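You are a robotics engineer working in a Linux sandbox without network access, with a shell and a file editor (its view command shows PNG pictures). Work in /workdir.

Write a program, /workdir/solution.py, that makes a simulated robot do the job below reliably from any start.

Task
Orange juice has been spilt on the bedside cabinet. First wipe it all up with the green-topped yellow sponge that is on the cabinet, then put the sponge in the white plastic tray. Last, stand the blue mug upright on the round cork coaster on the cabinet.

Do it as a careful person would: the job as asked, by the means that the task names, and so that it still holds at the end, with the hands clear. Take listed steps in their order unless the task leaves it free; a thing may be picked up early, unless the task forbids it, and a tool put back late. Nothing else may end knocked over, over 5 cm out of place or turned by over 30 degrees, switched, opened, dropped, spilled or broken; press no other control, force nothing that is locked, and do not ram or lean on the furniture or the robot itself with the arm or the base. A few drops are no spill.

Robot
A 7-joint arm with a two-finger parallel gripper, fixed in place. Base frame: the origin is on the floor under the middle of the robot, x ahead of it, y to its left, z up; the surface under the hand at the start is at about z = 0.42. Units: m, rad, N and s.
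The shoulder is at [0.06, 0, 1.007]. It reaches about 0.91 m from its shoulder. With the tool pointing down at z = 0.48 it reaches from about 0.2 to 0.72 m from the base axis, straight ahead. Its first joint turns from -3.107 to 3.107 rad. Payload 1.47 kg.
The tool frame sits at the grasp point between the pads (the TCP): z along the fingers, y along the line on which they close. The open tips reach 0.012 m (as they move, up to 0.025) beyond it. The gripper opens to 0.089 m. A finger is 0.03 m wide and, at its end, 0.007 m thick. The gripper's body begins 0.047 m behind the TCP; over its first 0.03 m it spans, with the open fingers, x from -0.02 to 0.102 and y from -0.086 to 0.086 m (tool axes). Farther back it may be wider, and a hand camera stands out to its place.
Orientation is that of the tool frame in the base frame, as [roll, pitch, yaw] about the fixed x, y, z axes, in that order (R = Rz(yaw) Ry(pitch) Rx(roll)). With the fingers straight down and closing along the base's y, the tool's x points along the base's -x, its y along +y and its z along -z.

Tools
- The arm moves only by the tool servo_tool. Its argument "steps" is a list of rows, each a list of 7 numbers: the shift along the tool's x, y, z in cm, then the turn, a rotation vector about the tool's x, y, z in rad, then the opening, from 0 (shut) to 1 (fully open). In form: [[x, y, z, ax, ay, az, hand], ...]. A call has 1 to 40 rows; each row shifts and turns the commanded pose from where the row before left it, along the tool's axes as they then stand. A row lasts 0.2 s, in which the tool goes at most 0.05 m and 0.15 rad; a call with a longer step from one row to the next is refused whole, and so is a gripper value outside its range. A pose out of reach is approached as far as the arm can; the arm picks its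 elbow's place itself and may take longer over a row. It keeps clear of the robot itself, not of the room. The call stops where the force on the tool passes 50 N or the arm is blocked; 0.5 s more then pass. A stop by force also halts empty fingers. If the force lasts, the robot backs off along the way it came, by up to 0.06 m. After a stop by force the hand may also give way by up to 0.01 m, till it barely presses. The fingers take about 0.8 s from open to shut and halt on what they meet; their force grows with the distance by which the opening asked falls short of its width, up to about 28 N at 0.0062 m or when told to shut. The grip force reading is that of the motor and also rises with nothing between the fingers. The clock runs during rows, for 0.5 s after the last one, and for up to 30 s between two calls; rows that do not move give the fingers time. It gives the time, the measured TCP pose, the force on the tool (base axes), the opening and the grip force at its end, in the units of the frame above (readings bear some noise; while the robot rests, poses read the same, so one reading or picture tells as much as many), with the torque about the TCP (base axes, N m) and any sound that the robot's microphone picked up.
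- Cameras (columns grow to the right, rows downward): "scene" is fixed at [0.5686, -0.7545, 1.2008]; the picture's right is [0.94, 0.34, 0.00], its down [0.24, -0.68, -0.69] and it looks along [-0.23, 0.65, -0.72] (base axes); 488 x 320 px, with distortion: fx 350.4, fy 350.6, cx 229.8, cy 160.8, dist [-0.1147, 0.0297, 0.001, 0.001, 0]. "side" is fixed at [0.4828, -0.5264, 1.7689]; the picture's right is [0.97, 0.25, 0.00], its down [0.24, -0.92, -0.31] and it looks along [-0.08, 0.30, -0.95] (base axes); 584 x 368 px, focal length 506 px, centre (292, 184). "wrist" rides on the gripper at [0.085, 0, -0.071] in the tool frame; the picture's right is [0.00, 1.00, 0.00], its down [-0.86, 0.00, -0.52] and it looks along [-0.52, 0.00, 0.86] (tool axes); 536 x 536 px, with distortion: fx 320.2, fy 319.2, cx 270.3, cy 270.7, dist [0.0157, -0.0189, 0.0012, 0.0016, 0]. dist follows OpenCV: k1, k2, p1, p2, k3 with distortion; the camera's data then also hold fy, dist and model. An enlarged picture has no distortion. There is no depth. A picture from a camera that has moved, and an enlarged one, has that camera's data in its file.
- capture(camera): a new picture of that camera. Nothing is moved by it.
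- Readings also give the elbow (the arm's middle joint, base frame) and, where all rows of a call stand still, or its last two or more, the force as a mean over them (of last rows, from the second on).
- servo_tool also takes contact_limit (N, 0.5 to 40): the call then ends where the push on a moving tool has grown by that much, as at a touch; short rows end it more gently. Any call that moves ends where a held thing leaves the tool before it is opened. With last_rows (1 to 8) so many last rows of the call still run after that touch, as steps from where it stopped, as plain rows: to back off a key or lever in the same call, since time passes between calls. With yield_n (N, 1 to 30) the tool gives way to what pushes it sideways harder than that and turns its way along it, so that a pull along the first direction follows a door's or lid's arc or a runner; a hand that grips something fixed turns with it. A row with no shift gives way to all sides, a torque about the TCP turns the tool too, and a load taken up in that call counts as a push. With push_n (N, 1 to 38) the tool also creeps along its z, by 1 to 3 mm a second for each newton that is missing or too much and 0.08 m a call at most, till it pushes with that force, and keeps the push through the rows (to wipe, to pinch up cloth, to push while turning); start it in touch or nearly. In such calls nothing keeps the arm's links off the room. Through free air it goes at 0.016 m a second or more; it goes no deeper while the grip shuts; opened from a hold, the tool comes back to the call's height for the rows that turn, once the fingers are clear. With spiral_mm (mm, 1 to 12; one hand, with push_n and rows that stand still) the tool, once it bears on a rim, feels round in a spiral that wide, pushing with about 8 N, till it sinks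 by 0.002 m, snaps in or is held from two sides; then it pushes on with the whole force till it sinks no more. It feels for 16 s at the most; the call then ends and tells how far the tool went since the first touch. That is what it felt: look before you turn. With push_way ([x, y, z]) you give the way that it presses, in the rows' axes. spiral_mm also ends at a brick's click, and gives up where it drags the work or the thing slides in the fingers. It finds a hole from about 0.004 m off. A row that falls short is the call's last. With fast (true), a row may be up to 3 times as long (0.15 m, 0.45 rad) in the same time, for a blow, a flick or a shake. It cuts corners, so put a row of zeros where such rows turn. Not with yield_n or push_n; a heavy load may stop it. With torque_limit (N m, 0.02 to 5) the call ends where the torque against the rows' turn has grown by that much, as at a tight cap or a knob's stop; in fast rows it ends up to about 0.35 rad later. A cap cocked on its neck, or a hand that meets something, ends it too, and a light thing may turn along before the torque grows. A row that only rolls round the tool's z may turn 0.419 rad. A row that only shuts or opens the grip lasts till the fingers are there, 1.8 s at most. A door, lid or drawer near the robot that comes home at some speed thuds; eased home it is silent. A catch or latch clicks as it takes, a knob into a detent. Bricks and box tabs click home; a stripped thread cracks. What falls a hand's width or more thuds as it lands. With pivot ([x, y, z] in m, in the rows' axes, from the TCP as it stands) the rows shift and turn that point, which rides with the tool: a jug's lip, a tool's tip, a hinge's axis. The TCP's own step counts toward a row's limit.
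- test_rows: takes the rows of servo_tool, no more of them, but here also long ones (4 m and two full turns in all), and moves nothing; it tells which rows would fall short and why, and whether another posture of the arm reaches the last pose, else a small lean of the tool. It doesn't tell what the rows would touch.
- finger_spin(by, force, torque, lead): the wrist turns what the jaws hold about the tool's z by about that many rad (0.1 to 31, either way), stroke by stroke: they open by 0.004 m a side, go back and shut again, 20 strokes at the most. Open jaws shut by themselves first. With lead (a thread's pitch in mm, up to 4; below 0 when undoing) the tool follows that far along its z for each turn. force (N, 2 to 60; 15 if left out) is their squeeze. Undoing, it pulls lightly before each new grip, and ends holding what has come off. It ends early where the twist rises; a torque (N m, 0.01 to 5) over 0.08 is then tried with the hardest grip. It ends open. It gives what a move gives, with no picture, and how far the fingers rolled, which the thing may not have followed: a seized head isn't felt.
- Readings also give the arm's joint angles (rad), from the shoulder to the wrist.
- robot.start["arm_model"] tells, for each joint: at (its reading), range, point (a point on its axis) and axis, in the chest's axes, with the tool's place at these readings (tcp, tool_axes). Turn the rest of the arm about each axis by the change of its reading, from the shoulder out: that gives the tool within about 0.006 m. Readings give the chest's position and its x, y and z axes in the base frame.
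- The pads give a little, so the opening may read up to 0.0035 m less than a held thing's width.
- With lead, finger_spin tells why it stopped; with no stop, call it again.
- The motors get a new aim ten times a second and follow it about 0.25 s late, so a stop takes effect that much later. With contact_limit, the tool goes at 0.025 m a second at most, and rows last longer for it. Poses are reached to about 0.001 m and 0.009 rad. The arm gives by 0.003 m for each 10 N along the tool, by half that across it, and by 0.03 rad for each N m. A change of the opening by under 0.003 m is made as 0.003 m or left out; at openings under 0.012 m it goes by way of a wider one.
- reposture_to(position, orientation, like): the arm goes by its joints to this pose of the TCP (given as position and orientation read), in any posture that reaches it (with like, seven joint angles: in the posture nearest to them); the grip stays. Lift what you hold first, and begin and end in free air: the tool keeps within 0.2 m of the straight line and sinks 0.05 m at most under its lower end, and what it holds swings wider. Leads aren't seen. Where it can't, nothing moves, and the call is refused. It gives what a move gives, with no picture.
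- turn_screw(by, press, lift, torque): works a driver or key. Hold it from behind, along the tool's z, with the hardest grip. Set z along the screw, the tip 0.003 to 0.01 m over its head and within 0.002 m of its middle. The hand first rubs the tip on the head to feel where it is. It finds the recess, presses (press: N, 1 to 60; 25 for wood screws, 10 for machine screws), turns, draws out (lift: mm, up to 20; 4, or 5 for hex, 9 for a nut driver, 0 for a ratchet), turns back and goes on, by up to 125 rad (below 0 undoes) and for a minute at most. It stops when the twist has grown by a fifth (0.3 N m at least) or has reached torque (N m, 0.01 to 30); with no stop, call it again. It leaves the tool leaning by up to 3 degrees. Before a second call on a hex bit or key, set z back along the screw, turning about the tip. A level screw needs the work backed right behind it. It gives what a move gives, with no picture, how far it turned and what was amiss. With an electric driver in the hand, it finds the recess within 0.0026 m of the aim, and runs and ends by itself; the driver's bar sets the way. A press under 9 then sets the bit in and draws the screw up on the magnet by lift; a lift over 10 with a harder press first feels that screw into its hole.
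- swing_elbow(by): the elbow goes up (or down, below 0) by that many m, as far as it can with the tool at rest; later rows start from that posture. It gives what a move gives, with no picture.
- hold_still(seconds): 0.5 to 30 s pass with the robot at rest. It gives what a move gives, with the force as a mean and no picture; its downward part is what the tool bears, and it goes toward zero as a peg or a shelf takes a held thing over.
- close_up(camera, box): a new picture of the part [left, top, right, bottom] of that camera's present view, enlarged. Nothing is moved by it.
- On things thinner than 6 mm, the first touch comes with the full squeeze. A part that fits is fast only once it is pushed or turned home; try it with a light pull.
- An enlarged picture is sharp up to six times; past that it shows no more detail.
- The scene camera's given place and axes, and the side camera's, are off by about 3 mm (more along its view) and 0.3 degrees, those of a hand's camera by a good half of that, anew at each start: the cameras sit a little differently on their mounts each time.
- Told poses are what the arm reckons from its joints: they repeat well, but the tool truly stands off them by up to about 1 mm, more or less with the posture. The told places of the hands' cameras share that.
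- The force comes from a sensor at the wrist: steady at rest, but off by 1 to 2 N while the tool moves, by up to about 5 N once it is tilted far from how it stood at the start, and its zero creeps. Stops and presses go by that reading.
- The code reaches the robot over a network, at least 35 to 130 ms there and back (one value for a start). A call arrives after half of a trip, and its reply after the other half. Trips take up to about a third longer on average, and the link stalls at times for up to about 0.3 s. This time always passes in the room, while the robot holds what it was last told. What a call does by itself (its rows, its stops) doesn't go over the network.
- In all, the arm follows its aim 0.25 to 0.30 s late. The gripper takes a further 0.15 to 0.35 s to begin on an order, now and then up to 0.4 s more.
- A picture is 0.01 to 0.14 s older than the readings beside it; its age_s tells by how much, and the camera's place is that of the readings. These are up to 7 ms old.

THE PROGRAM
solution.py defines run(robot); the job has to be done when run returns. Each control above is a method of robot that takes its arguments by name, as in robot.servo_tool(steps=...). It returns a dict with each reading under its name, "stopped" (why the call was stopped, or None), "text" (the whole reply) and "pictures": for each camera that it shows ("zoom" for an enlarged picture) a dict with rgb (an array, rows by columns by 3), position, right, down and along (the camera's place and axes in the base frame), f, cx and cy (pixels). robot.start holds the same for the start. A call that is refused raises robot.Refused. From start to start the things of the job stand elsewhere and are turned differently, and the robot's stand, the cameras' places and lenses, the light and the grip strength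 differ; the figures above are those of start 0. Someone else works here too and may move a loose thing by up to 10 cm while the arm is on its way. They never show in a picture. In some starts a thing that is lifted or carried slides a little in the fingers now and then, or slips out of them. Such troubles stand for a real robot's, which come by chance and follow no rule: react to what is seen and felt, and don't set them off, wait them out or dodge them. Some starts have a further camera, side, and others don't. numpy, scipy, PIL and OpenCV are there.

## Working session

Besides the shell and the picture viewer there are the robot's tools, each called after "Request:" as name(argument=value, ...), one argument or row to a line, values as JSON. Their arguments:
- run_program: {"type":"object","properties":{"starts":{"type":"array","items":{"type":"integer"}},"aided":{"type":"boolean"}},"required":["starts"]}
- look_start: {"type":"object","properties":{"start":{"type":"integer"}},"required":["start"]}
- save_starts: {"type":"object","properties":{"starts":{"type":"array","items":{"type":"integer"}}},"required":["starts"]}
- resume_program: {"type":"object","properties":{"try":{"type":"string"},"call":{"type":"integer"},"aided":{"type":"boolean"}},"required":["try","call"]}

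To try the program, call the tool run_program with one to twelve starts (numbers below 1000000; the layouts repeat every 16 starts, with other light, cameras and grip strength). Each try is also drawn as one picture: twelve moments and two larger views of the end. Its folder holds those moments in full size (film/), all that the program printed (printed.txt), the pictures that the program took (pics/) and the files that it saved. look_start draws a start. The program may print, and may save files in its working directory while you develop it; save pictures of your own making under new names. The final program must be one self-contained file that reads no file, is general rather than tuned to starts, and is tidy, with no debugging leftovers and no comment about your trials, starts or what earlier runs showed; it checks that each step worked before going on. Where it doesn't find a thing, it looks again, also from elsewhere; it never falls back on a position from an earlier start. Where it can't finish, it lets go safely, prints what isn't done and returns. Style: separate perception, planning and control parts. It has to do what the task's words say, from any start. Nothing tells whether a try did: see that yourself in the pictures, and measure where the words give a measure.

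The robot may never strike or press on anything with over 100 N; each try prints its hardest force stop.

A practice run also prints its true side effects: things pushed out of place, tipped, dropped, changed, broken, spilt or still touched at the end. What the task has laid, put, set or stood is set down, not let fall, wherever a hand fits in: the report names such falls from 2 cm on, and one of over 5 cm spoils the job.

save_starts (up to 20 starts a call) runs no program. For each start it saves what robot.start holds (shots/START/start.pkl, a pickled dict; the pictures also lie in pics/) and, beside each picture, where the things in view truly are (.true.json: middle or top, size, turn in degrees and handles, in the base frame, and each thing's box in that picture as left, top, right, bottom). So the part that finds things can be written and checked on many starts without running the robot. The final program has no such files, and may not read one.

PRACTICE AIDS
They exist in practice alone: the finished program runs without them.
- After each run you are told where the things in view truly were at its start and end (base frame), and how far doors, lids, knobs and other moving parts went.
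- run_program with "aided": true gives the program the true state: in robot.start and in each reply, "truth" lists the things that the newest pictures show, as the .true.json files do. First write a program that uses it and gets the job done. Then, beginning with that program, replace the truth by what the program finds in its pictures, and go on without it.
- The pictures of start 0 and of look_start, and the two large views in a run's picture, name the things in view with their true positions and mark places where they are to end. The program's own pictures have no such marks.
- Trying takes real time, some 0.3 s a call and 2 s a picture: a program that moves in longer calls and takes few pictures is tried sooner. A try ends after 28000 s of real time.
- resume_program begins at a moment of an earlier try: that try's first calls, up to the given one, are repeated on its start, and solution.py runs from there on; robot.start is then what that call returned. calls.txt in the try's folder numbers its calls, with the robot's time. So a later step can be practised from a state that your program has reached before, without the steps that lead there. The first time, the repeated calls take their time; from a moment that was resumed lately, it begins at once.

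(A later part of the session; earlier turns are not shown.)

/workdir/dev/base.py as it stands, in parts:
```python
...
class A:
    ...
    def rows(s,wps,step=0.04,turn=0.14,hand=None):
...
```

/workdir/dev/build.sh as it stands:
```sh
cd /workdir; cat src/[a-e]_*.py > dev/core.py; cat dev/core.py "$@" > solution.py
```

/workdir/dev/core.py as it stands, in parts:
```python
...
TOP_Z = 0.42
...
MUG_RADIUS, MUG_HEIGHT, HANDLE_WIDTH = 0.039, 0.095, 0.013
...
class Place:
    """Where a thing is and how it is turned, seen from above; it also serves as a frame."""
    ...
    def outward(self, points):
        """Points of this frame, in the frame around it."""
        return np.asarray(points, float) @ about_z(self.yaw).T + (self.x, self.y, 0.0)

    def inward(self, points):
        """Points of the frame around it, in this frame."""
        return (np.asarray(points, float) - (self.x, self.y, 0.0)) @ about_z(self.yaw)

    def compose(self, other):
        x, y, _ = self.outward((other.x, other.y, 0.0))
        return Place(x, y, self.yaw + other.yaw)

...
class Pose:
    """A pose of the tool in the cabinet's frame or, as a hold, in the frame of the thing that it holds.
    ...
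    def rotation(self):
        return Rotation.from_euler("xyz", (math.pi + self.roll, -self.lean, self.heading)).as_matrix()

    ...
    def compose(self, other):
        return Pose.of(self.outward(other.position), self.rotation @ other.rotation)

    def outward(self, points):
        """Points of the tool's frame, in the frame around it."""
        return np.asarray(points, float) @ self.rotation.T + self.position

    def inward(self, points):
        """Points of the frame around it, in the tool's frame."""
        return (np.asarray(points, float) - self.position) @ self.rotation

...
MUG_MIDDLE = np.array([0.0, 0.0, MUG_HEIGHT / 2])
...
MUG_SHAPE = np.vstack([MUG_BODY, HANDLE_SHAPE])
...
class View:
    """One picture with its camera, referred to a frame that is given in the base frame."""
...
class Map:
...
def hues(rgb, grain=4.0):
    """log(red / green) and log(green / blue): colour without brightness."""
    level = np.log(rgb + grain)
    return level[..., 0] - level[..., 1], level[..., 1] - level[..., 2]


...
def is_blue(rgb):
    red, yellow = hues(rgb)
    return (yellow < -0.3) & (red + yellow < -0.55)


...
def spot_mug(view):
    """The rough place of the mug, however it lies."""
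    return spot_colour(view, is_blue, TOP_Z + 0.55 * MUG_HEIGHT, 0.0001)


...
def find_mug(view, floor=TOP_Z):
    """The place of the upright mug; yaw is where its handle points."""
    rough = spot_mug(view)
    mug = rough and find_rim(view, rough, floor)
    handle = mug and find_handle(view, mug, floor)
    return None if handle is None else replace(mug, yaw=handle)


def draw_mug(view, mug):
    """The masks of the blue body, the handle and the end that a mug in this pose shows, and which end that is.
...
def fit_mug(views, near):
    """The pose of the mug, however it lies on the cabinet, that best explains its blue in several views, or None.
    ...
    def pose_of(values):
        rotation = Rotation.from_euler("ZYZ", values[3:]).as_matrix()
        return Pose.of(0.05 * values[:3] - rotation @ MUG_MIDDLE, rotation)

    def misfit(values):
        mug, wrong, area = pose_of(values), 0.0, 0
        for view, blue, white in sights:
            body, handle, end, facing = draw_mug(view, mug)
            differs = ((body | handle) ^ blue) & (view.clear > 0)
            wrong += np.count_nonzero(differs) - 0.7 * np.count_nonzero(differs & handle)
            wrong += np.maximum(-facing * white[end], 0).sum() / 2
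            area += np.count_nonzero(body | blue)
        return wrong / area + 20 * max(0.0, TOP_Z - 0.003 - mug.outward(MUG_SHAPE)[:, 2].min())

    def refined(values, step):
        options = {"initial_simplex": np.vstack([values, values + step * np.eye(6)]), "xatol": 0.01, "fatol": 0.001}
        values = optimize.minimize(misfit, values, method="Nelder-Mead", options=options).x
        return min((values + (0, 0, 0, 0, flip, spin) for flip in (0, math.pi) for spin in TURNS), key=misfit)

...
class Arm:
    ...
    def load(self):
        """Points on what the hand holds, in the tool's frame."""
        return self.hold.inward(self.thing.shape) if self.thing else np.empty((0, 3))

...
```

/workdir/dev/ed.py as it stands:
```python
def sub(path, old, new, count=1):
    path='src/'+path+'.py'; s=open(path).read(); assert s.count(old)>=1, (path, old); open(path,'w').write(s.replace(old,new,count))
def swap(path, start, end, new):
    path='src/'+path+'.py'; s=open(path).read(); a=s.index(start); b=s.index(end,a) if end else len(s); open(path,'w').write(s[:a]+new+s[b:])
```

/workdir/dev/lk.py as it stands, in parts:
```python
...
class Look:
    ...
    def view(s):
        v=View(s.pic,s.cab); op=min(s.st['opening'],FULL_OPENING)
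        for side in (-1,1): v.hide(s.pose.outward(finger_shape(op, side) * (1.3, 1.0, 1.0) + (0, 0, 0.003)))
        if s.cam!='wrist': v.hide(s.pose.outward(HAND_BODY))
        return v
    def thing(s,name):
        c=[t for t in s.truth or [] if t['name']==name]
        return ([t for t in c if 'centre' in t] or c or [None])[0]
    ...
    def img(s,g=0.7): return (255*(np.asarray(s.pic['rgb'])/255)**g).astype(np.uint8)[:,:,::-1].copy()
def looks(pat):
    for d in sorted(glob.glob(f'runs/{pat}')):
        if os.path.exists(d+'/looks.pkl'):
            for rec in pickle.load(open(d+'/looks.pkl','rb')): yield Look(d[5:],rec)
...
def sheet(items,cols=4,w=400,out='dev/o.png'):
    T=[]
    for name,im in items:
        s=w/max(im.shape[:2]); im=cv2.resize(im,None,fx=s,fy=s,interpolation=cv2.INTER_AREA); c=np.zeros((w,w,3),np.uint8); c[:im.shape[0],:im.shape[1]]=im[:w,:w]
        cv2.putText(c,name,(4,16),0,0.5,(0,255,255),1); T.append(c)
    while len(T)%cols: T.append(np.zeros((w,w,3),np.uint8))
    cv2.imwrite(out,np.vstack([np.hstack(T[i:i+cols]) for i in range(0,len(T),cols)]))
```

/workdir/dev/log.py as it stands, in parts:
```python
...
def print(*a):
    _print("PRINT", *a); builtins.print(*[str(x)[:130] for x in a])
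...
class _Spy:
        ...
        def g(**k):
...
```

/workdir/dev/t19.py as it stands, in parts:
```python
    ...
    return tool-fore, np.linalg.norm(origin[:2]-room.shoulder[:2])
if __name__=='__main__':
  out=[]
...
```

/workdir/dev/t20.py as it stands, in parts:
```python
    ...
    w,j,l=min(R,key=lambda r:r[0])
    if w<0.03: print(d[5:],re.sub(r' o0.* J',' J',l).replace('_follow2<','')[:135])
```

View /workdir/dev/o.png

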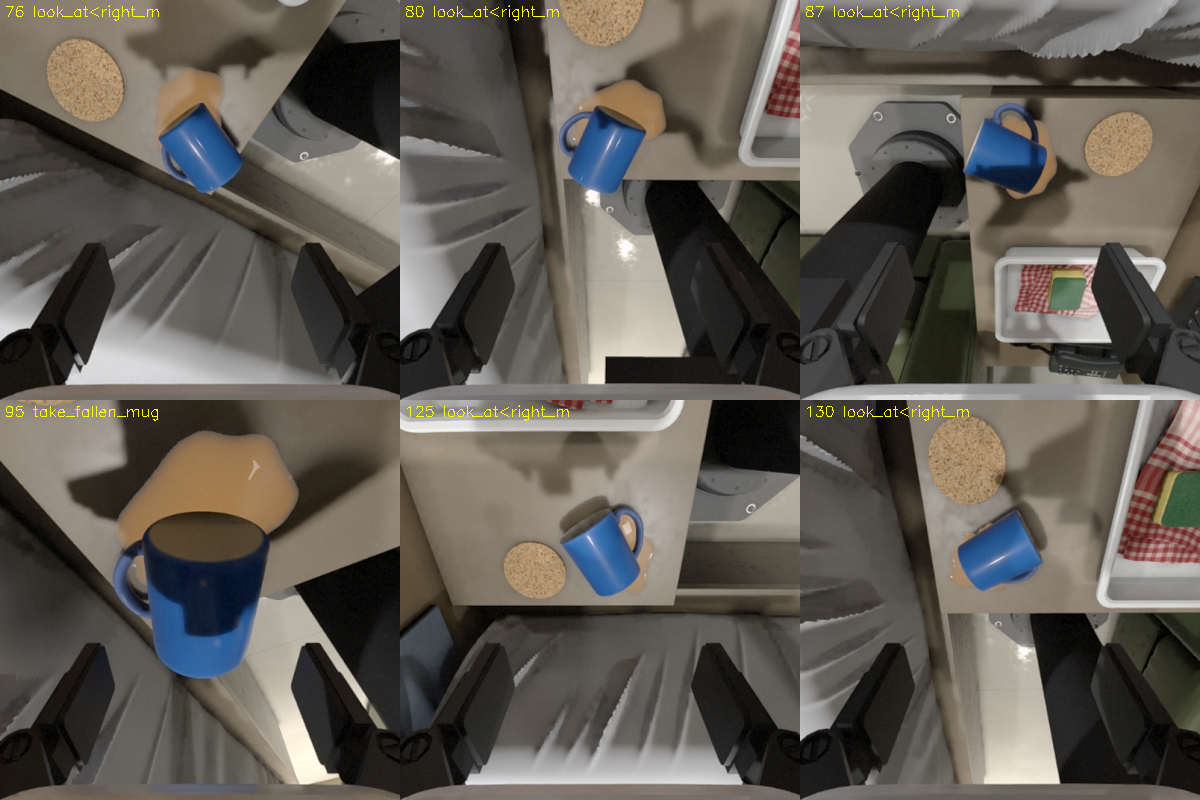

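```bash
cd /workdir && grep -n "PRINT\|MOVED\|take_fallen_mug<right_mug wrist\|grip<" runs/024_start5/log.txt | sed 's/_follow2<//; s/ o0.* J/ J/' | cut -c1-130 | sed -n '8,40p'; python3 - <<'EOF'
import sys; sys.path.insert(0,'dev')
from lk import *
def show(m): 
    if m is None: return None
    mid=m.outward(MUG_MIDDLE); return f"mid {np.round(mid,3)} axis {np.round(m.rotation[:,2],2)} handle {np.round(m.rotation[:,0],2)}"
ls=[l for l in looks('024_start5') if 'take_fallen' in l.who or l.who=='look<look_at<right_mug'][4:]
sheet([(f'{l.n} {l.who[5:20]}',l.img()) for l in ls[:12]],4,330)
near=spot_mug(ls[0].view)
for k in range(3,7):
    m=fit_mug([l.view for l in ls[:k]],near); print(ls[k-1].n,show(m))
EOF
```

```text
111:97 t184 grip<lift_mug n3 [-0.131 0.290 0.459 h-25 l-0.18] J[0.6, 1.2, 0.1, 2.2, 0.4, -0.1, 0.7] W0.035 
132:109 t213 grip<release n3 [-0.060 0.259 0.460 h120 l-0.13] J[0.8, 1.2, -0.2, 2.2, -0.1, -0.2, -1.2] W0.043 
133:      MOVED mug [-0.08, 0.249, 0.452] -150.0 tilt 89
166:      MOVED mug [-0.098, 0.179, 0.451] -143.0 tilt 89
167:142 look<take_fallen_mug<right_mug wrist 
170:145 look<take_fallen_mug<right_mug wrist 
173:148 look<take_fallen_mug<right_mug wrist 
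174:PRINT Setback: the mug is not where it was
213:187 look<take_fallen_mug<right_mug wrist 
216:190 look<take_fallen_mug<right_mug wrist 
218:192 t405 grip<lift_mug n3 [-0.085 0.186 0.459 h-52 l0.01] J[0.4, 1.2, 0.1, 2.4, 0.2, -0.4, 1.1] W0.023 
239:204 t433 grip<release n3 [-0.030 0.200 0.460 h75 l-0.03] J[0.7, 1.3, -0.2, 2.3, -0.0, -0.5, -0.6] W0.032 
240:      MOVED mug [-0.011, 0.191, 0.451] -15.0 tilt 89
269:233 look<take_fallen_mug<right_mug wrist 
273:237 look<take_fallen_mug<right_mug wrist 
277:241 look<take_fallen_mug<right_mug wrist 
278:PRINT Setback: the mug is not where it was
315:278 look<take_fallen_mug<right_mug wrist 
320:283 look<take_fallen_mug<right_mug wrist 
324:287 look<take_fallen_mug<right_mug wrist 
325:PRINT Setback: the mug is not where it was
362:324 look<take_fallen_mug<right_mug wrist 
367:329 look<take_fallen_mug<right_mug wrist 
371:333 look<take_fallen_mug<right_mug wrist 
372:PRINT Setback: the mug is not where it was
408:369 look<take_fallen_mug<right_mug wrist 
413:374 look<take_fallen_mug<right_mug wrist 
417:378 look<take_fallen_mug<right_mug wrist 
418:PRINT Setback: the mug is not where it was
454:414 look<take_fallen_mug<right_mug wrist 
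459:419 look<take_fallen_mug<right_mug wrist 
463:423 look<take_fallen_mug<right_mug wrist 
464:PRINT Setback: the mug is not where it was
136 mid [-0.068  0.256  0.457] axis [ 0.51 -0.86 -0.  ] handle [-0.78 -0.46 -0.43]
142 mid [-0.076  0.188  0.476] axis [-0.42  0.81 -0.4 ] handle [-0.21  0.35  0.92]
145 mid [-0.084  0.186  0.461] axis [-0.63  0.77 -0.1 ] handle [0.32 0.38 0.87]
148 mid [-0.085  0.187  0.459] axis [ 0.62 -0.78  0.05] handle [0.36 0.35 0.87]
```

View /workdir/dev/o.png

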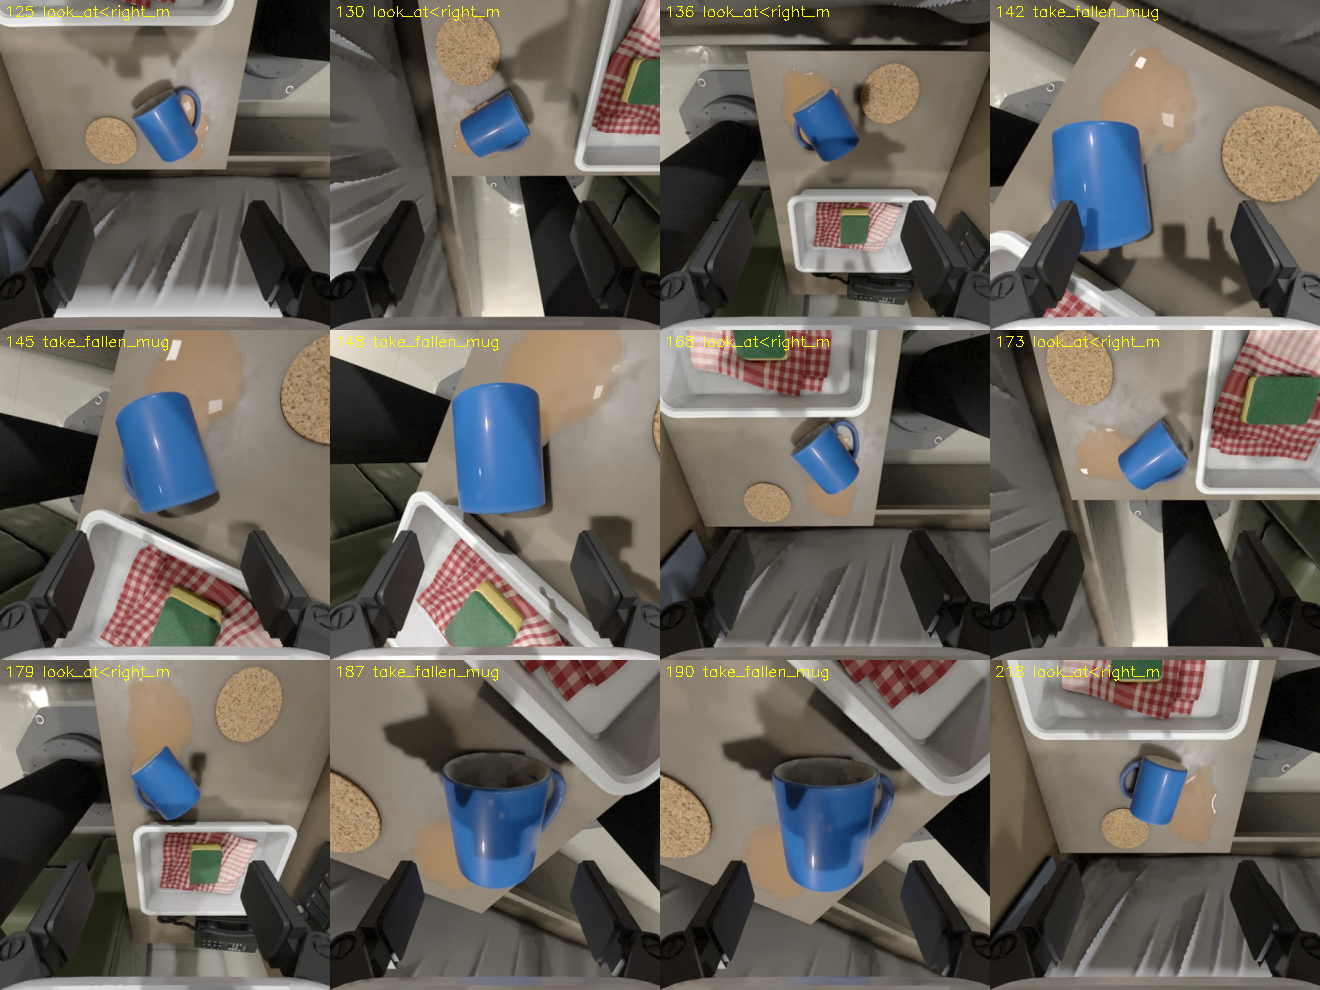

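```bash
cd /workdir && cat > dev/t23.py <<'EOF'
import sys,time; sys.path.insert(0,'dev')
from lk import *
from multiprocessing import Pool
def groups():
    G=[]
    by={}
    for l in looks('019_*'): by.setdefault(l.run,[]).append(l)
    for r in by: G.append([l for l in by[r] if l.cam=='wrist'][-4:-1])
    for pat in sys.argv[1:]:
        by={}
        for l in looks(pat): by.setdefault(l.run,[]).append(l)
        for r,ls in by.items():
            cur=[]; last=None
            for l in ls+[None]:
                if l is not None and (l.who=='look<look_at<right_mug' and len(cur)<3 or l.who.startswith('look<take_fallen') and len(cur)>=3): cur.append(l); continue
                if len(cur)>=3:
                    ts=[x.thing('mug') for x in cur]
                    if ts[0]:
                        cur=[x for x,t in zip(cur,ts) if t is None or np.linalg.norm(np.subtract(t['centre'],ts[0]['centre']))<0.003]
                        if len(cur)>=3 and (last is None or np.linalg.norm(np.subtract(last,ts[0]['centre']))>0.004): G.append(cur[:4]); last=ts[0]['centre']
                cur=[]
    return G
def work(g):
    t=[l.thing('mug') for l in g if l.thing('mug')][0]; cab=g[0].cab; c=cab.inward(t['centre']); h=cab.inward(t['handles'][0])
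    m=fit_mug([l.view for l in g[:3]],Place(c[0],c[1]))
    if m is None: return None
    ok=m.inward(h)[2]>0.0475
    if not ok: m=m.compose(Pose(0,0,MUG_HEIGHT,0))
    return [(l.pic,astuple(l.cab),l.view.clear) for l in g],astuple(m),ok,g[0].run,g[0].n,t['tilt'],c,h
if __name__=='__main__':
    with Pool(8) as p: R=[r for r in p.map(work,groups()) if r]
    pickle.dump(R,open('dev/ends.pkl','wb'))
    print(len(R),'wrong flips',[(r[3],r[4]) for r in R if not r[2]])
EOF
nproc; timeout 560 python3 dev/t23.py '021_*' '022_*' '023_*' '024_*'; cat > dev/t24.py <<'EOF'
import sys; sys.path.insert(0,'dev')
from lk import *
R=pickle.load(open('dev/ends.pkl','rb')); S={1:[],-1:[]}
for pics,m,ok,run,n,tilt,c,h in R:
    m=Pose(*m)
    for pic,cab,clear in pics:
        v=View(pic,Place(*cab)); rgb=cv2.GaussianBlur(v.rgb,(0,0),0.8)
        body,handle,end,f=draw_mug(v,m); e=end&~is_blue(rgb)&(clear>0)
        e=ndimage.binary_erosion(e)
        if e.sum()>60:
            w=sum(hues(rgb,1.0))[e]; b=np.log(rgb.sum(-1)+10)[e]
            S[f].append((*np.percentile(w,(20,50)),np.subtract(*np.percentile(b,(80,30))),np.median(rgb[...,1][e]),e.sum()))
for f in S:
    A=np.array(S[f]); print(f,len(A)); print(np.round(np.percentile(A,(0,5,25,50,75,95,100),axis=0),2))
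EOF
python3 dev/t24.py
```

```text
2
56 wrong flips [('021_start5', 89), ('021_start7', 123), ('024_start4', 174)]
1 81
[[-1.6000e-01 -8.0000e-02  5.0000e-02  2.8800e+00  6.7000e+01]
 [-1.2000e-01 -4.0000e-02  9.0000e-02  1.9540e+01  2.9900e+02]
 [ 0.0000e+00  6.0000e-02  1.8000e-01  4.5380e+01  8.1100e+02]
 [ 5.0000e-02  1.0000e-01  3.5000e-01  8.2100e+01  3.1970e+03]
 [ 1.1000e-01  1.6000e-01  6.3000e-01  1.0696e+02  5.0080e+03]
 [ 2.2000e-01  3.3000e-01  1.1500e+00  1.6418e+02  6.8340e+03]
 [ 3.2000e-01  3.8000e-01  1.4600e+00  1.7765e+02  1.6357e+04]]
-1 56
[[-2.1000e-01 -1.3000e-01  3.0000e-02  1.4700e+01  7.9000e+01]
 [-3.0000e-02  3.0000e-02  4.0000e-02  3.4720e+01  1.5375e+02]
 [ 1.0000e-01  2.4000e-01  7.0000e-02  4.5840e+01  3.4975e+02]
 [ 1.8000e-01  3.2000e-01  1.0000e-01  7.0290e+01  4.9300e+02]
 [ 2.4000e-01  3.7000e-01  1.4000e-01  8.9090e+01  7.1175e+02]
 [ 4.5000e-01  6.7000e-01  3.1000e-01  1.3458e+02  8.9955e+03]
 [ 7.5000e-01  8.1000e-01  1.3500e+00  1.6504e+02  1.7041e+04]]
```

```bash
cd /workdir && cat > dev/t25.py <<'EOF'
import sys; sys.path.insert(0,'dev')
from lk import *
np.set_printoptions(suppress=True,linewidth=170)
R=pickle.load(open('dev/ends.pkl','rb')); rows=[]
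for pics,m,ok,run,n,tilt,c,h in R:
    m=Pose(*m); F=[]
    for pic,cab,clear in pics:
        v=View(pic,Place(*cab)); rgb=cv2.GaussianBlur(v.rgb,(0,0),0.8); blue=is_blue(rgb)
        body,handle,end,f=draw_mug(v,m); e=ndimage.binary_erosion(end&~blue&(clear>0))
        _,h2,_,_=draw_mug(v,m.compose(Pose(0,0,MUG_HEIGHT,0)))
        hv=(np.count_nonzero(handle&blue)-np.count_nonzero(h2&blue))/max(1,np.count_nonzero((handle|h2)&blue)+30)
        if e.sum()>30:
            w=np.median(sum(hues(rgb,1.0))[e]); b=np.log(rgb.sum(-1)+10)[e]; s=np.subtract(*np.percentile(b,(80,30)))
            F.append((f*np.tanh((0.22-w)/0.1),f*np.tanh((s-0.17)/0.08),hv,min(1,e.sum()/300)))
        else: F.append((0,0,hv,0))
    F=np.array(F); r=[(F[:,0]*F[:,3]).sum(),(F[:,1]*F[:,3]).sum(),F[:,2].sum()]
    rows.append(r)
    if min(r)<0.05: print(run,n,'tilt',tilt,'fit',round(np.degrees(np.arccos(m.rotation[2,2]))),np.round(m.inward(h),3),np.round(r,2))
A=np.array(rows); print((A<0).sum(0),np.sort(A@(1,1,2))[:8],np.sort(A@(1,0,3))[:8])
EOF
python3 dev/t25.py
```

```text
019_start11 53 tilt 59 fit 58 [ 0.071 -0.002  0.057] [ 1.98 -0.27  1.33]
019_start9 51 tilt 0 fit 86 [0.013 0.028 0.092] [1.89 1.74 0.  ]
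021_start5 61 tilt 89 fit 84 [0.07  0.004 0.056] [ 1.64 -0.49  1.38]
021_start5 89 tilt 87 fit 152 [-0.029  0.     0.145] [-2.92 -2.44 -0.12]
021_start7 123 tilt 0 fit 94 [0.02  0.011 0.09 ] [-0.94 -1.    0.  ]
022_start8 118 tilt 0 fit 84 [0.011 0.009 0.082] [ 0.78 -1.64  0.  ]
023_start0 56 tilt 90 fit 90 [0.072 0.001 0.055] [-0.28  2.73  1.69]
023_start2 60 tilt 90 fit 89 [ 0.07  -0.012  0.052] [ 1.58 -0.03  1.34]
023_start2 121 tilt 91 fit 90 [ 0.07  -0.014  0.052] [ 1.58 -0.14  0.85]
023_start5 95 tilt 89 fit 90 [ 0.072 -0.001  0.056] [-0.19  1.21  1.47]
024_start4 174 tilt 0 fit 90 [0.021 0.02  0.089] [-0.97  0.39  0.  ]
024_start5 168 tilt 89 fit 89 [ 0.071 -0.001  0.054] [-0.91  2.1   1.31]
024_start6 76 tilt 47 fit 45 [ 0.072 -0.003  0.053] [ 3.8  -0.43  1.71]
[6 8 1] [-5.59779078 -1.93940785 -0.85847575 -0.58183336  1.82353316  3.05467855  3.14220252  3.3599328 ] [-3.27948265 -0.97376454 -0.94296753  0.78033155  1.8351335   1.89301142  2.88088338  3.01903556]
```

```bash
cd /workdir && cat > /tmp/e7.py <<'EOF'
import sys; sys.path.insert(0,'dev')
from ed import *
swap('b_percept','''        mug, wrong, area = pose_of(values)''','''    def refined(values''','''        mug, shares = pose_of(values), []
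        for view, blue, white in sights:
            body, handle, end, facing = draw_mug(view, mug)
            differs, area = ((body | handle) ^ blue) & (view.clear > 0), np.count_nonzero(body | blue)
            wrong = np.count_nonzero(differs) - 0.7 * np.count_nonzero(differs & handle)
            shares.append(wrong / area + 0.015 * math.tanh(-facing * white[end].sum() / (0.15 * area)))
        return np.mean(shares) + 20 * max(0.0, TOP_Z - 0.003 - mug.outward(MUG_SHAPE)[:, 2].min())

''')
EOF
python3 /tmp/e7.py; sh dev/build.sh; cat > dev/t26.py <<'EOF'
import sys; sys.path.insert(0,'dev')
from lk import *
from multiprocessing import Pool
np.set_printoptions(suppress=True,linewidth=170)
R=pickle.load(open('dev/ends.pkl','rb'))
def work(r):
    pics,m,ok,run,n,tilt,c,h=r; V=[]
    for pic,cab,clear in pics: v=View(pic,Place(*cab)); v.clear=clear; V.append(v)
    rims=[x for x in (find_mug(v,TOP_Z+0.003) for v in V[:3]) if x]
    near=rims[0] if rims else spot_mug(V[1]) or spot_mug(V[0]); out=[]
    for k in range(3,len(V)+1):
        m=fit_mug(V[:k],near)
        out.append((np.linalg.norm(m.inward(h)-(0.072,0,0.056)),np.abs(m.outward((0.019,0,0.0475))-c)[:2].max(),abs(np.degrees(np.arccos(m.rotation[2,2]))-tilt)))
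    return run,n,tilt,len(rims),np.array(out)
with Pool(2) as p: O=p.map(work,R)
for run,n,tilt,nr,o in O:
    if o[:,0].max()>0.01 or o[:,1].max()>0.005 or o[:,2].max()>8: print(run,n,tilt,nr,np.round(o,3).tolist())
for k in (0,1): print(np.round(np.percentile([o[k] for *_,o in O if len(o)>k],(50,90),axis=0),4).tolist())
EOF
timeout 570 python3 dev/t26.py
```

```text
019_start0 52 3 3 [[0.006, 0.005, 2.397]]
021_start5 89 87 0 [[0.149, 0.003, 2.89]]
023_start2 60 90 0 [[0.013, 0.003, 1.422], [0.011, 0.003, 2.523]]
023_start2 92 90 0 [[0.012, 0.003, 1.102], [0.007, 0.003, 3.394]]
023_start2 121 91 0 [[0.012, 0.003, 0.73]]
023_start5 429 89 0 [[0.005, 0.004, 0.232], [0.007, 0.005, 1.91]]
[[0.0035, 0.0021, 1.3631], [0.0073, 0.0042, 3.452]]
[[0.0024, 0.0018, 1.1803], [0.0055, 0.0033, 2.7846]]
```

```bash
cd /workdir && ls && ls dev src && wc -l src/* solution.py && cat dev/build.sh
```

```text
dev
pics
runs
shots
solution.py
src
start0
dev:
base.py
brief.py
build.sh
core.py
drop.py
drop_data.py
dump.py
ed.py
ends.pkl
ev.py
exp1.py
exp2.py
fits.pkl
fk.py
geo.py
hand.py
lk.py
log.py
m_scene.png
m_side.png
m_wrist.png
mont.py
o.png
o2.png
probe.py
rims.pkl
sheet.py
sol_017.py
sol_018.py
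sol_020.py
src_020
src_v1
summ.py
survey.py
t.py
t10.py
t11.py
t12.py
t13.py
t14.py
t15.py
t16.py
t17.py
t18.py
t19.py
t2.py
t20.py
t21.py
t22.py
t23.py
t24.py
t25.py
t26.py
t3.py
t4.py
t5.py
t6.py
t7.py
t8.py
t9.py
tr.py

src:
a_head.py
b_percept.py
c_plan.py
d_control.py
e_job.py
   200 src/a_head.py
   375 src/b_percept.py
   363 src/c_plan.py
   137 src/d_control.py
   367 src/e_job.py
  1442 solution.py
  2884 total
cd /workdir; cat src/[a-e]_*.py > dev/core.py; cat dev/core.py "$@" > solution.py
```

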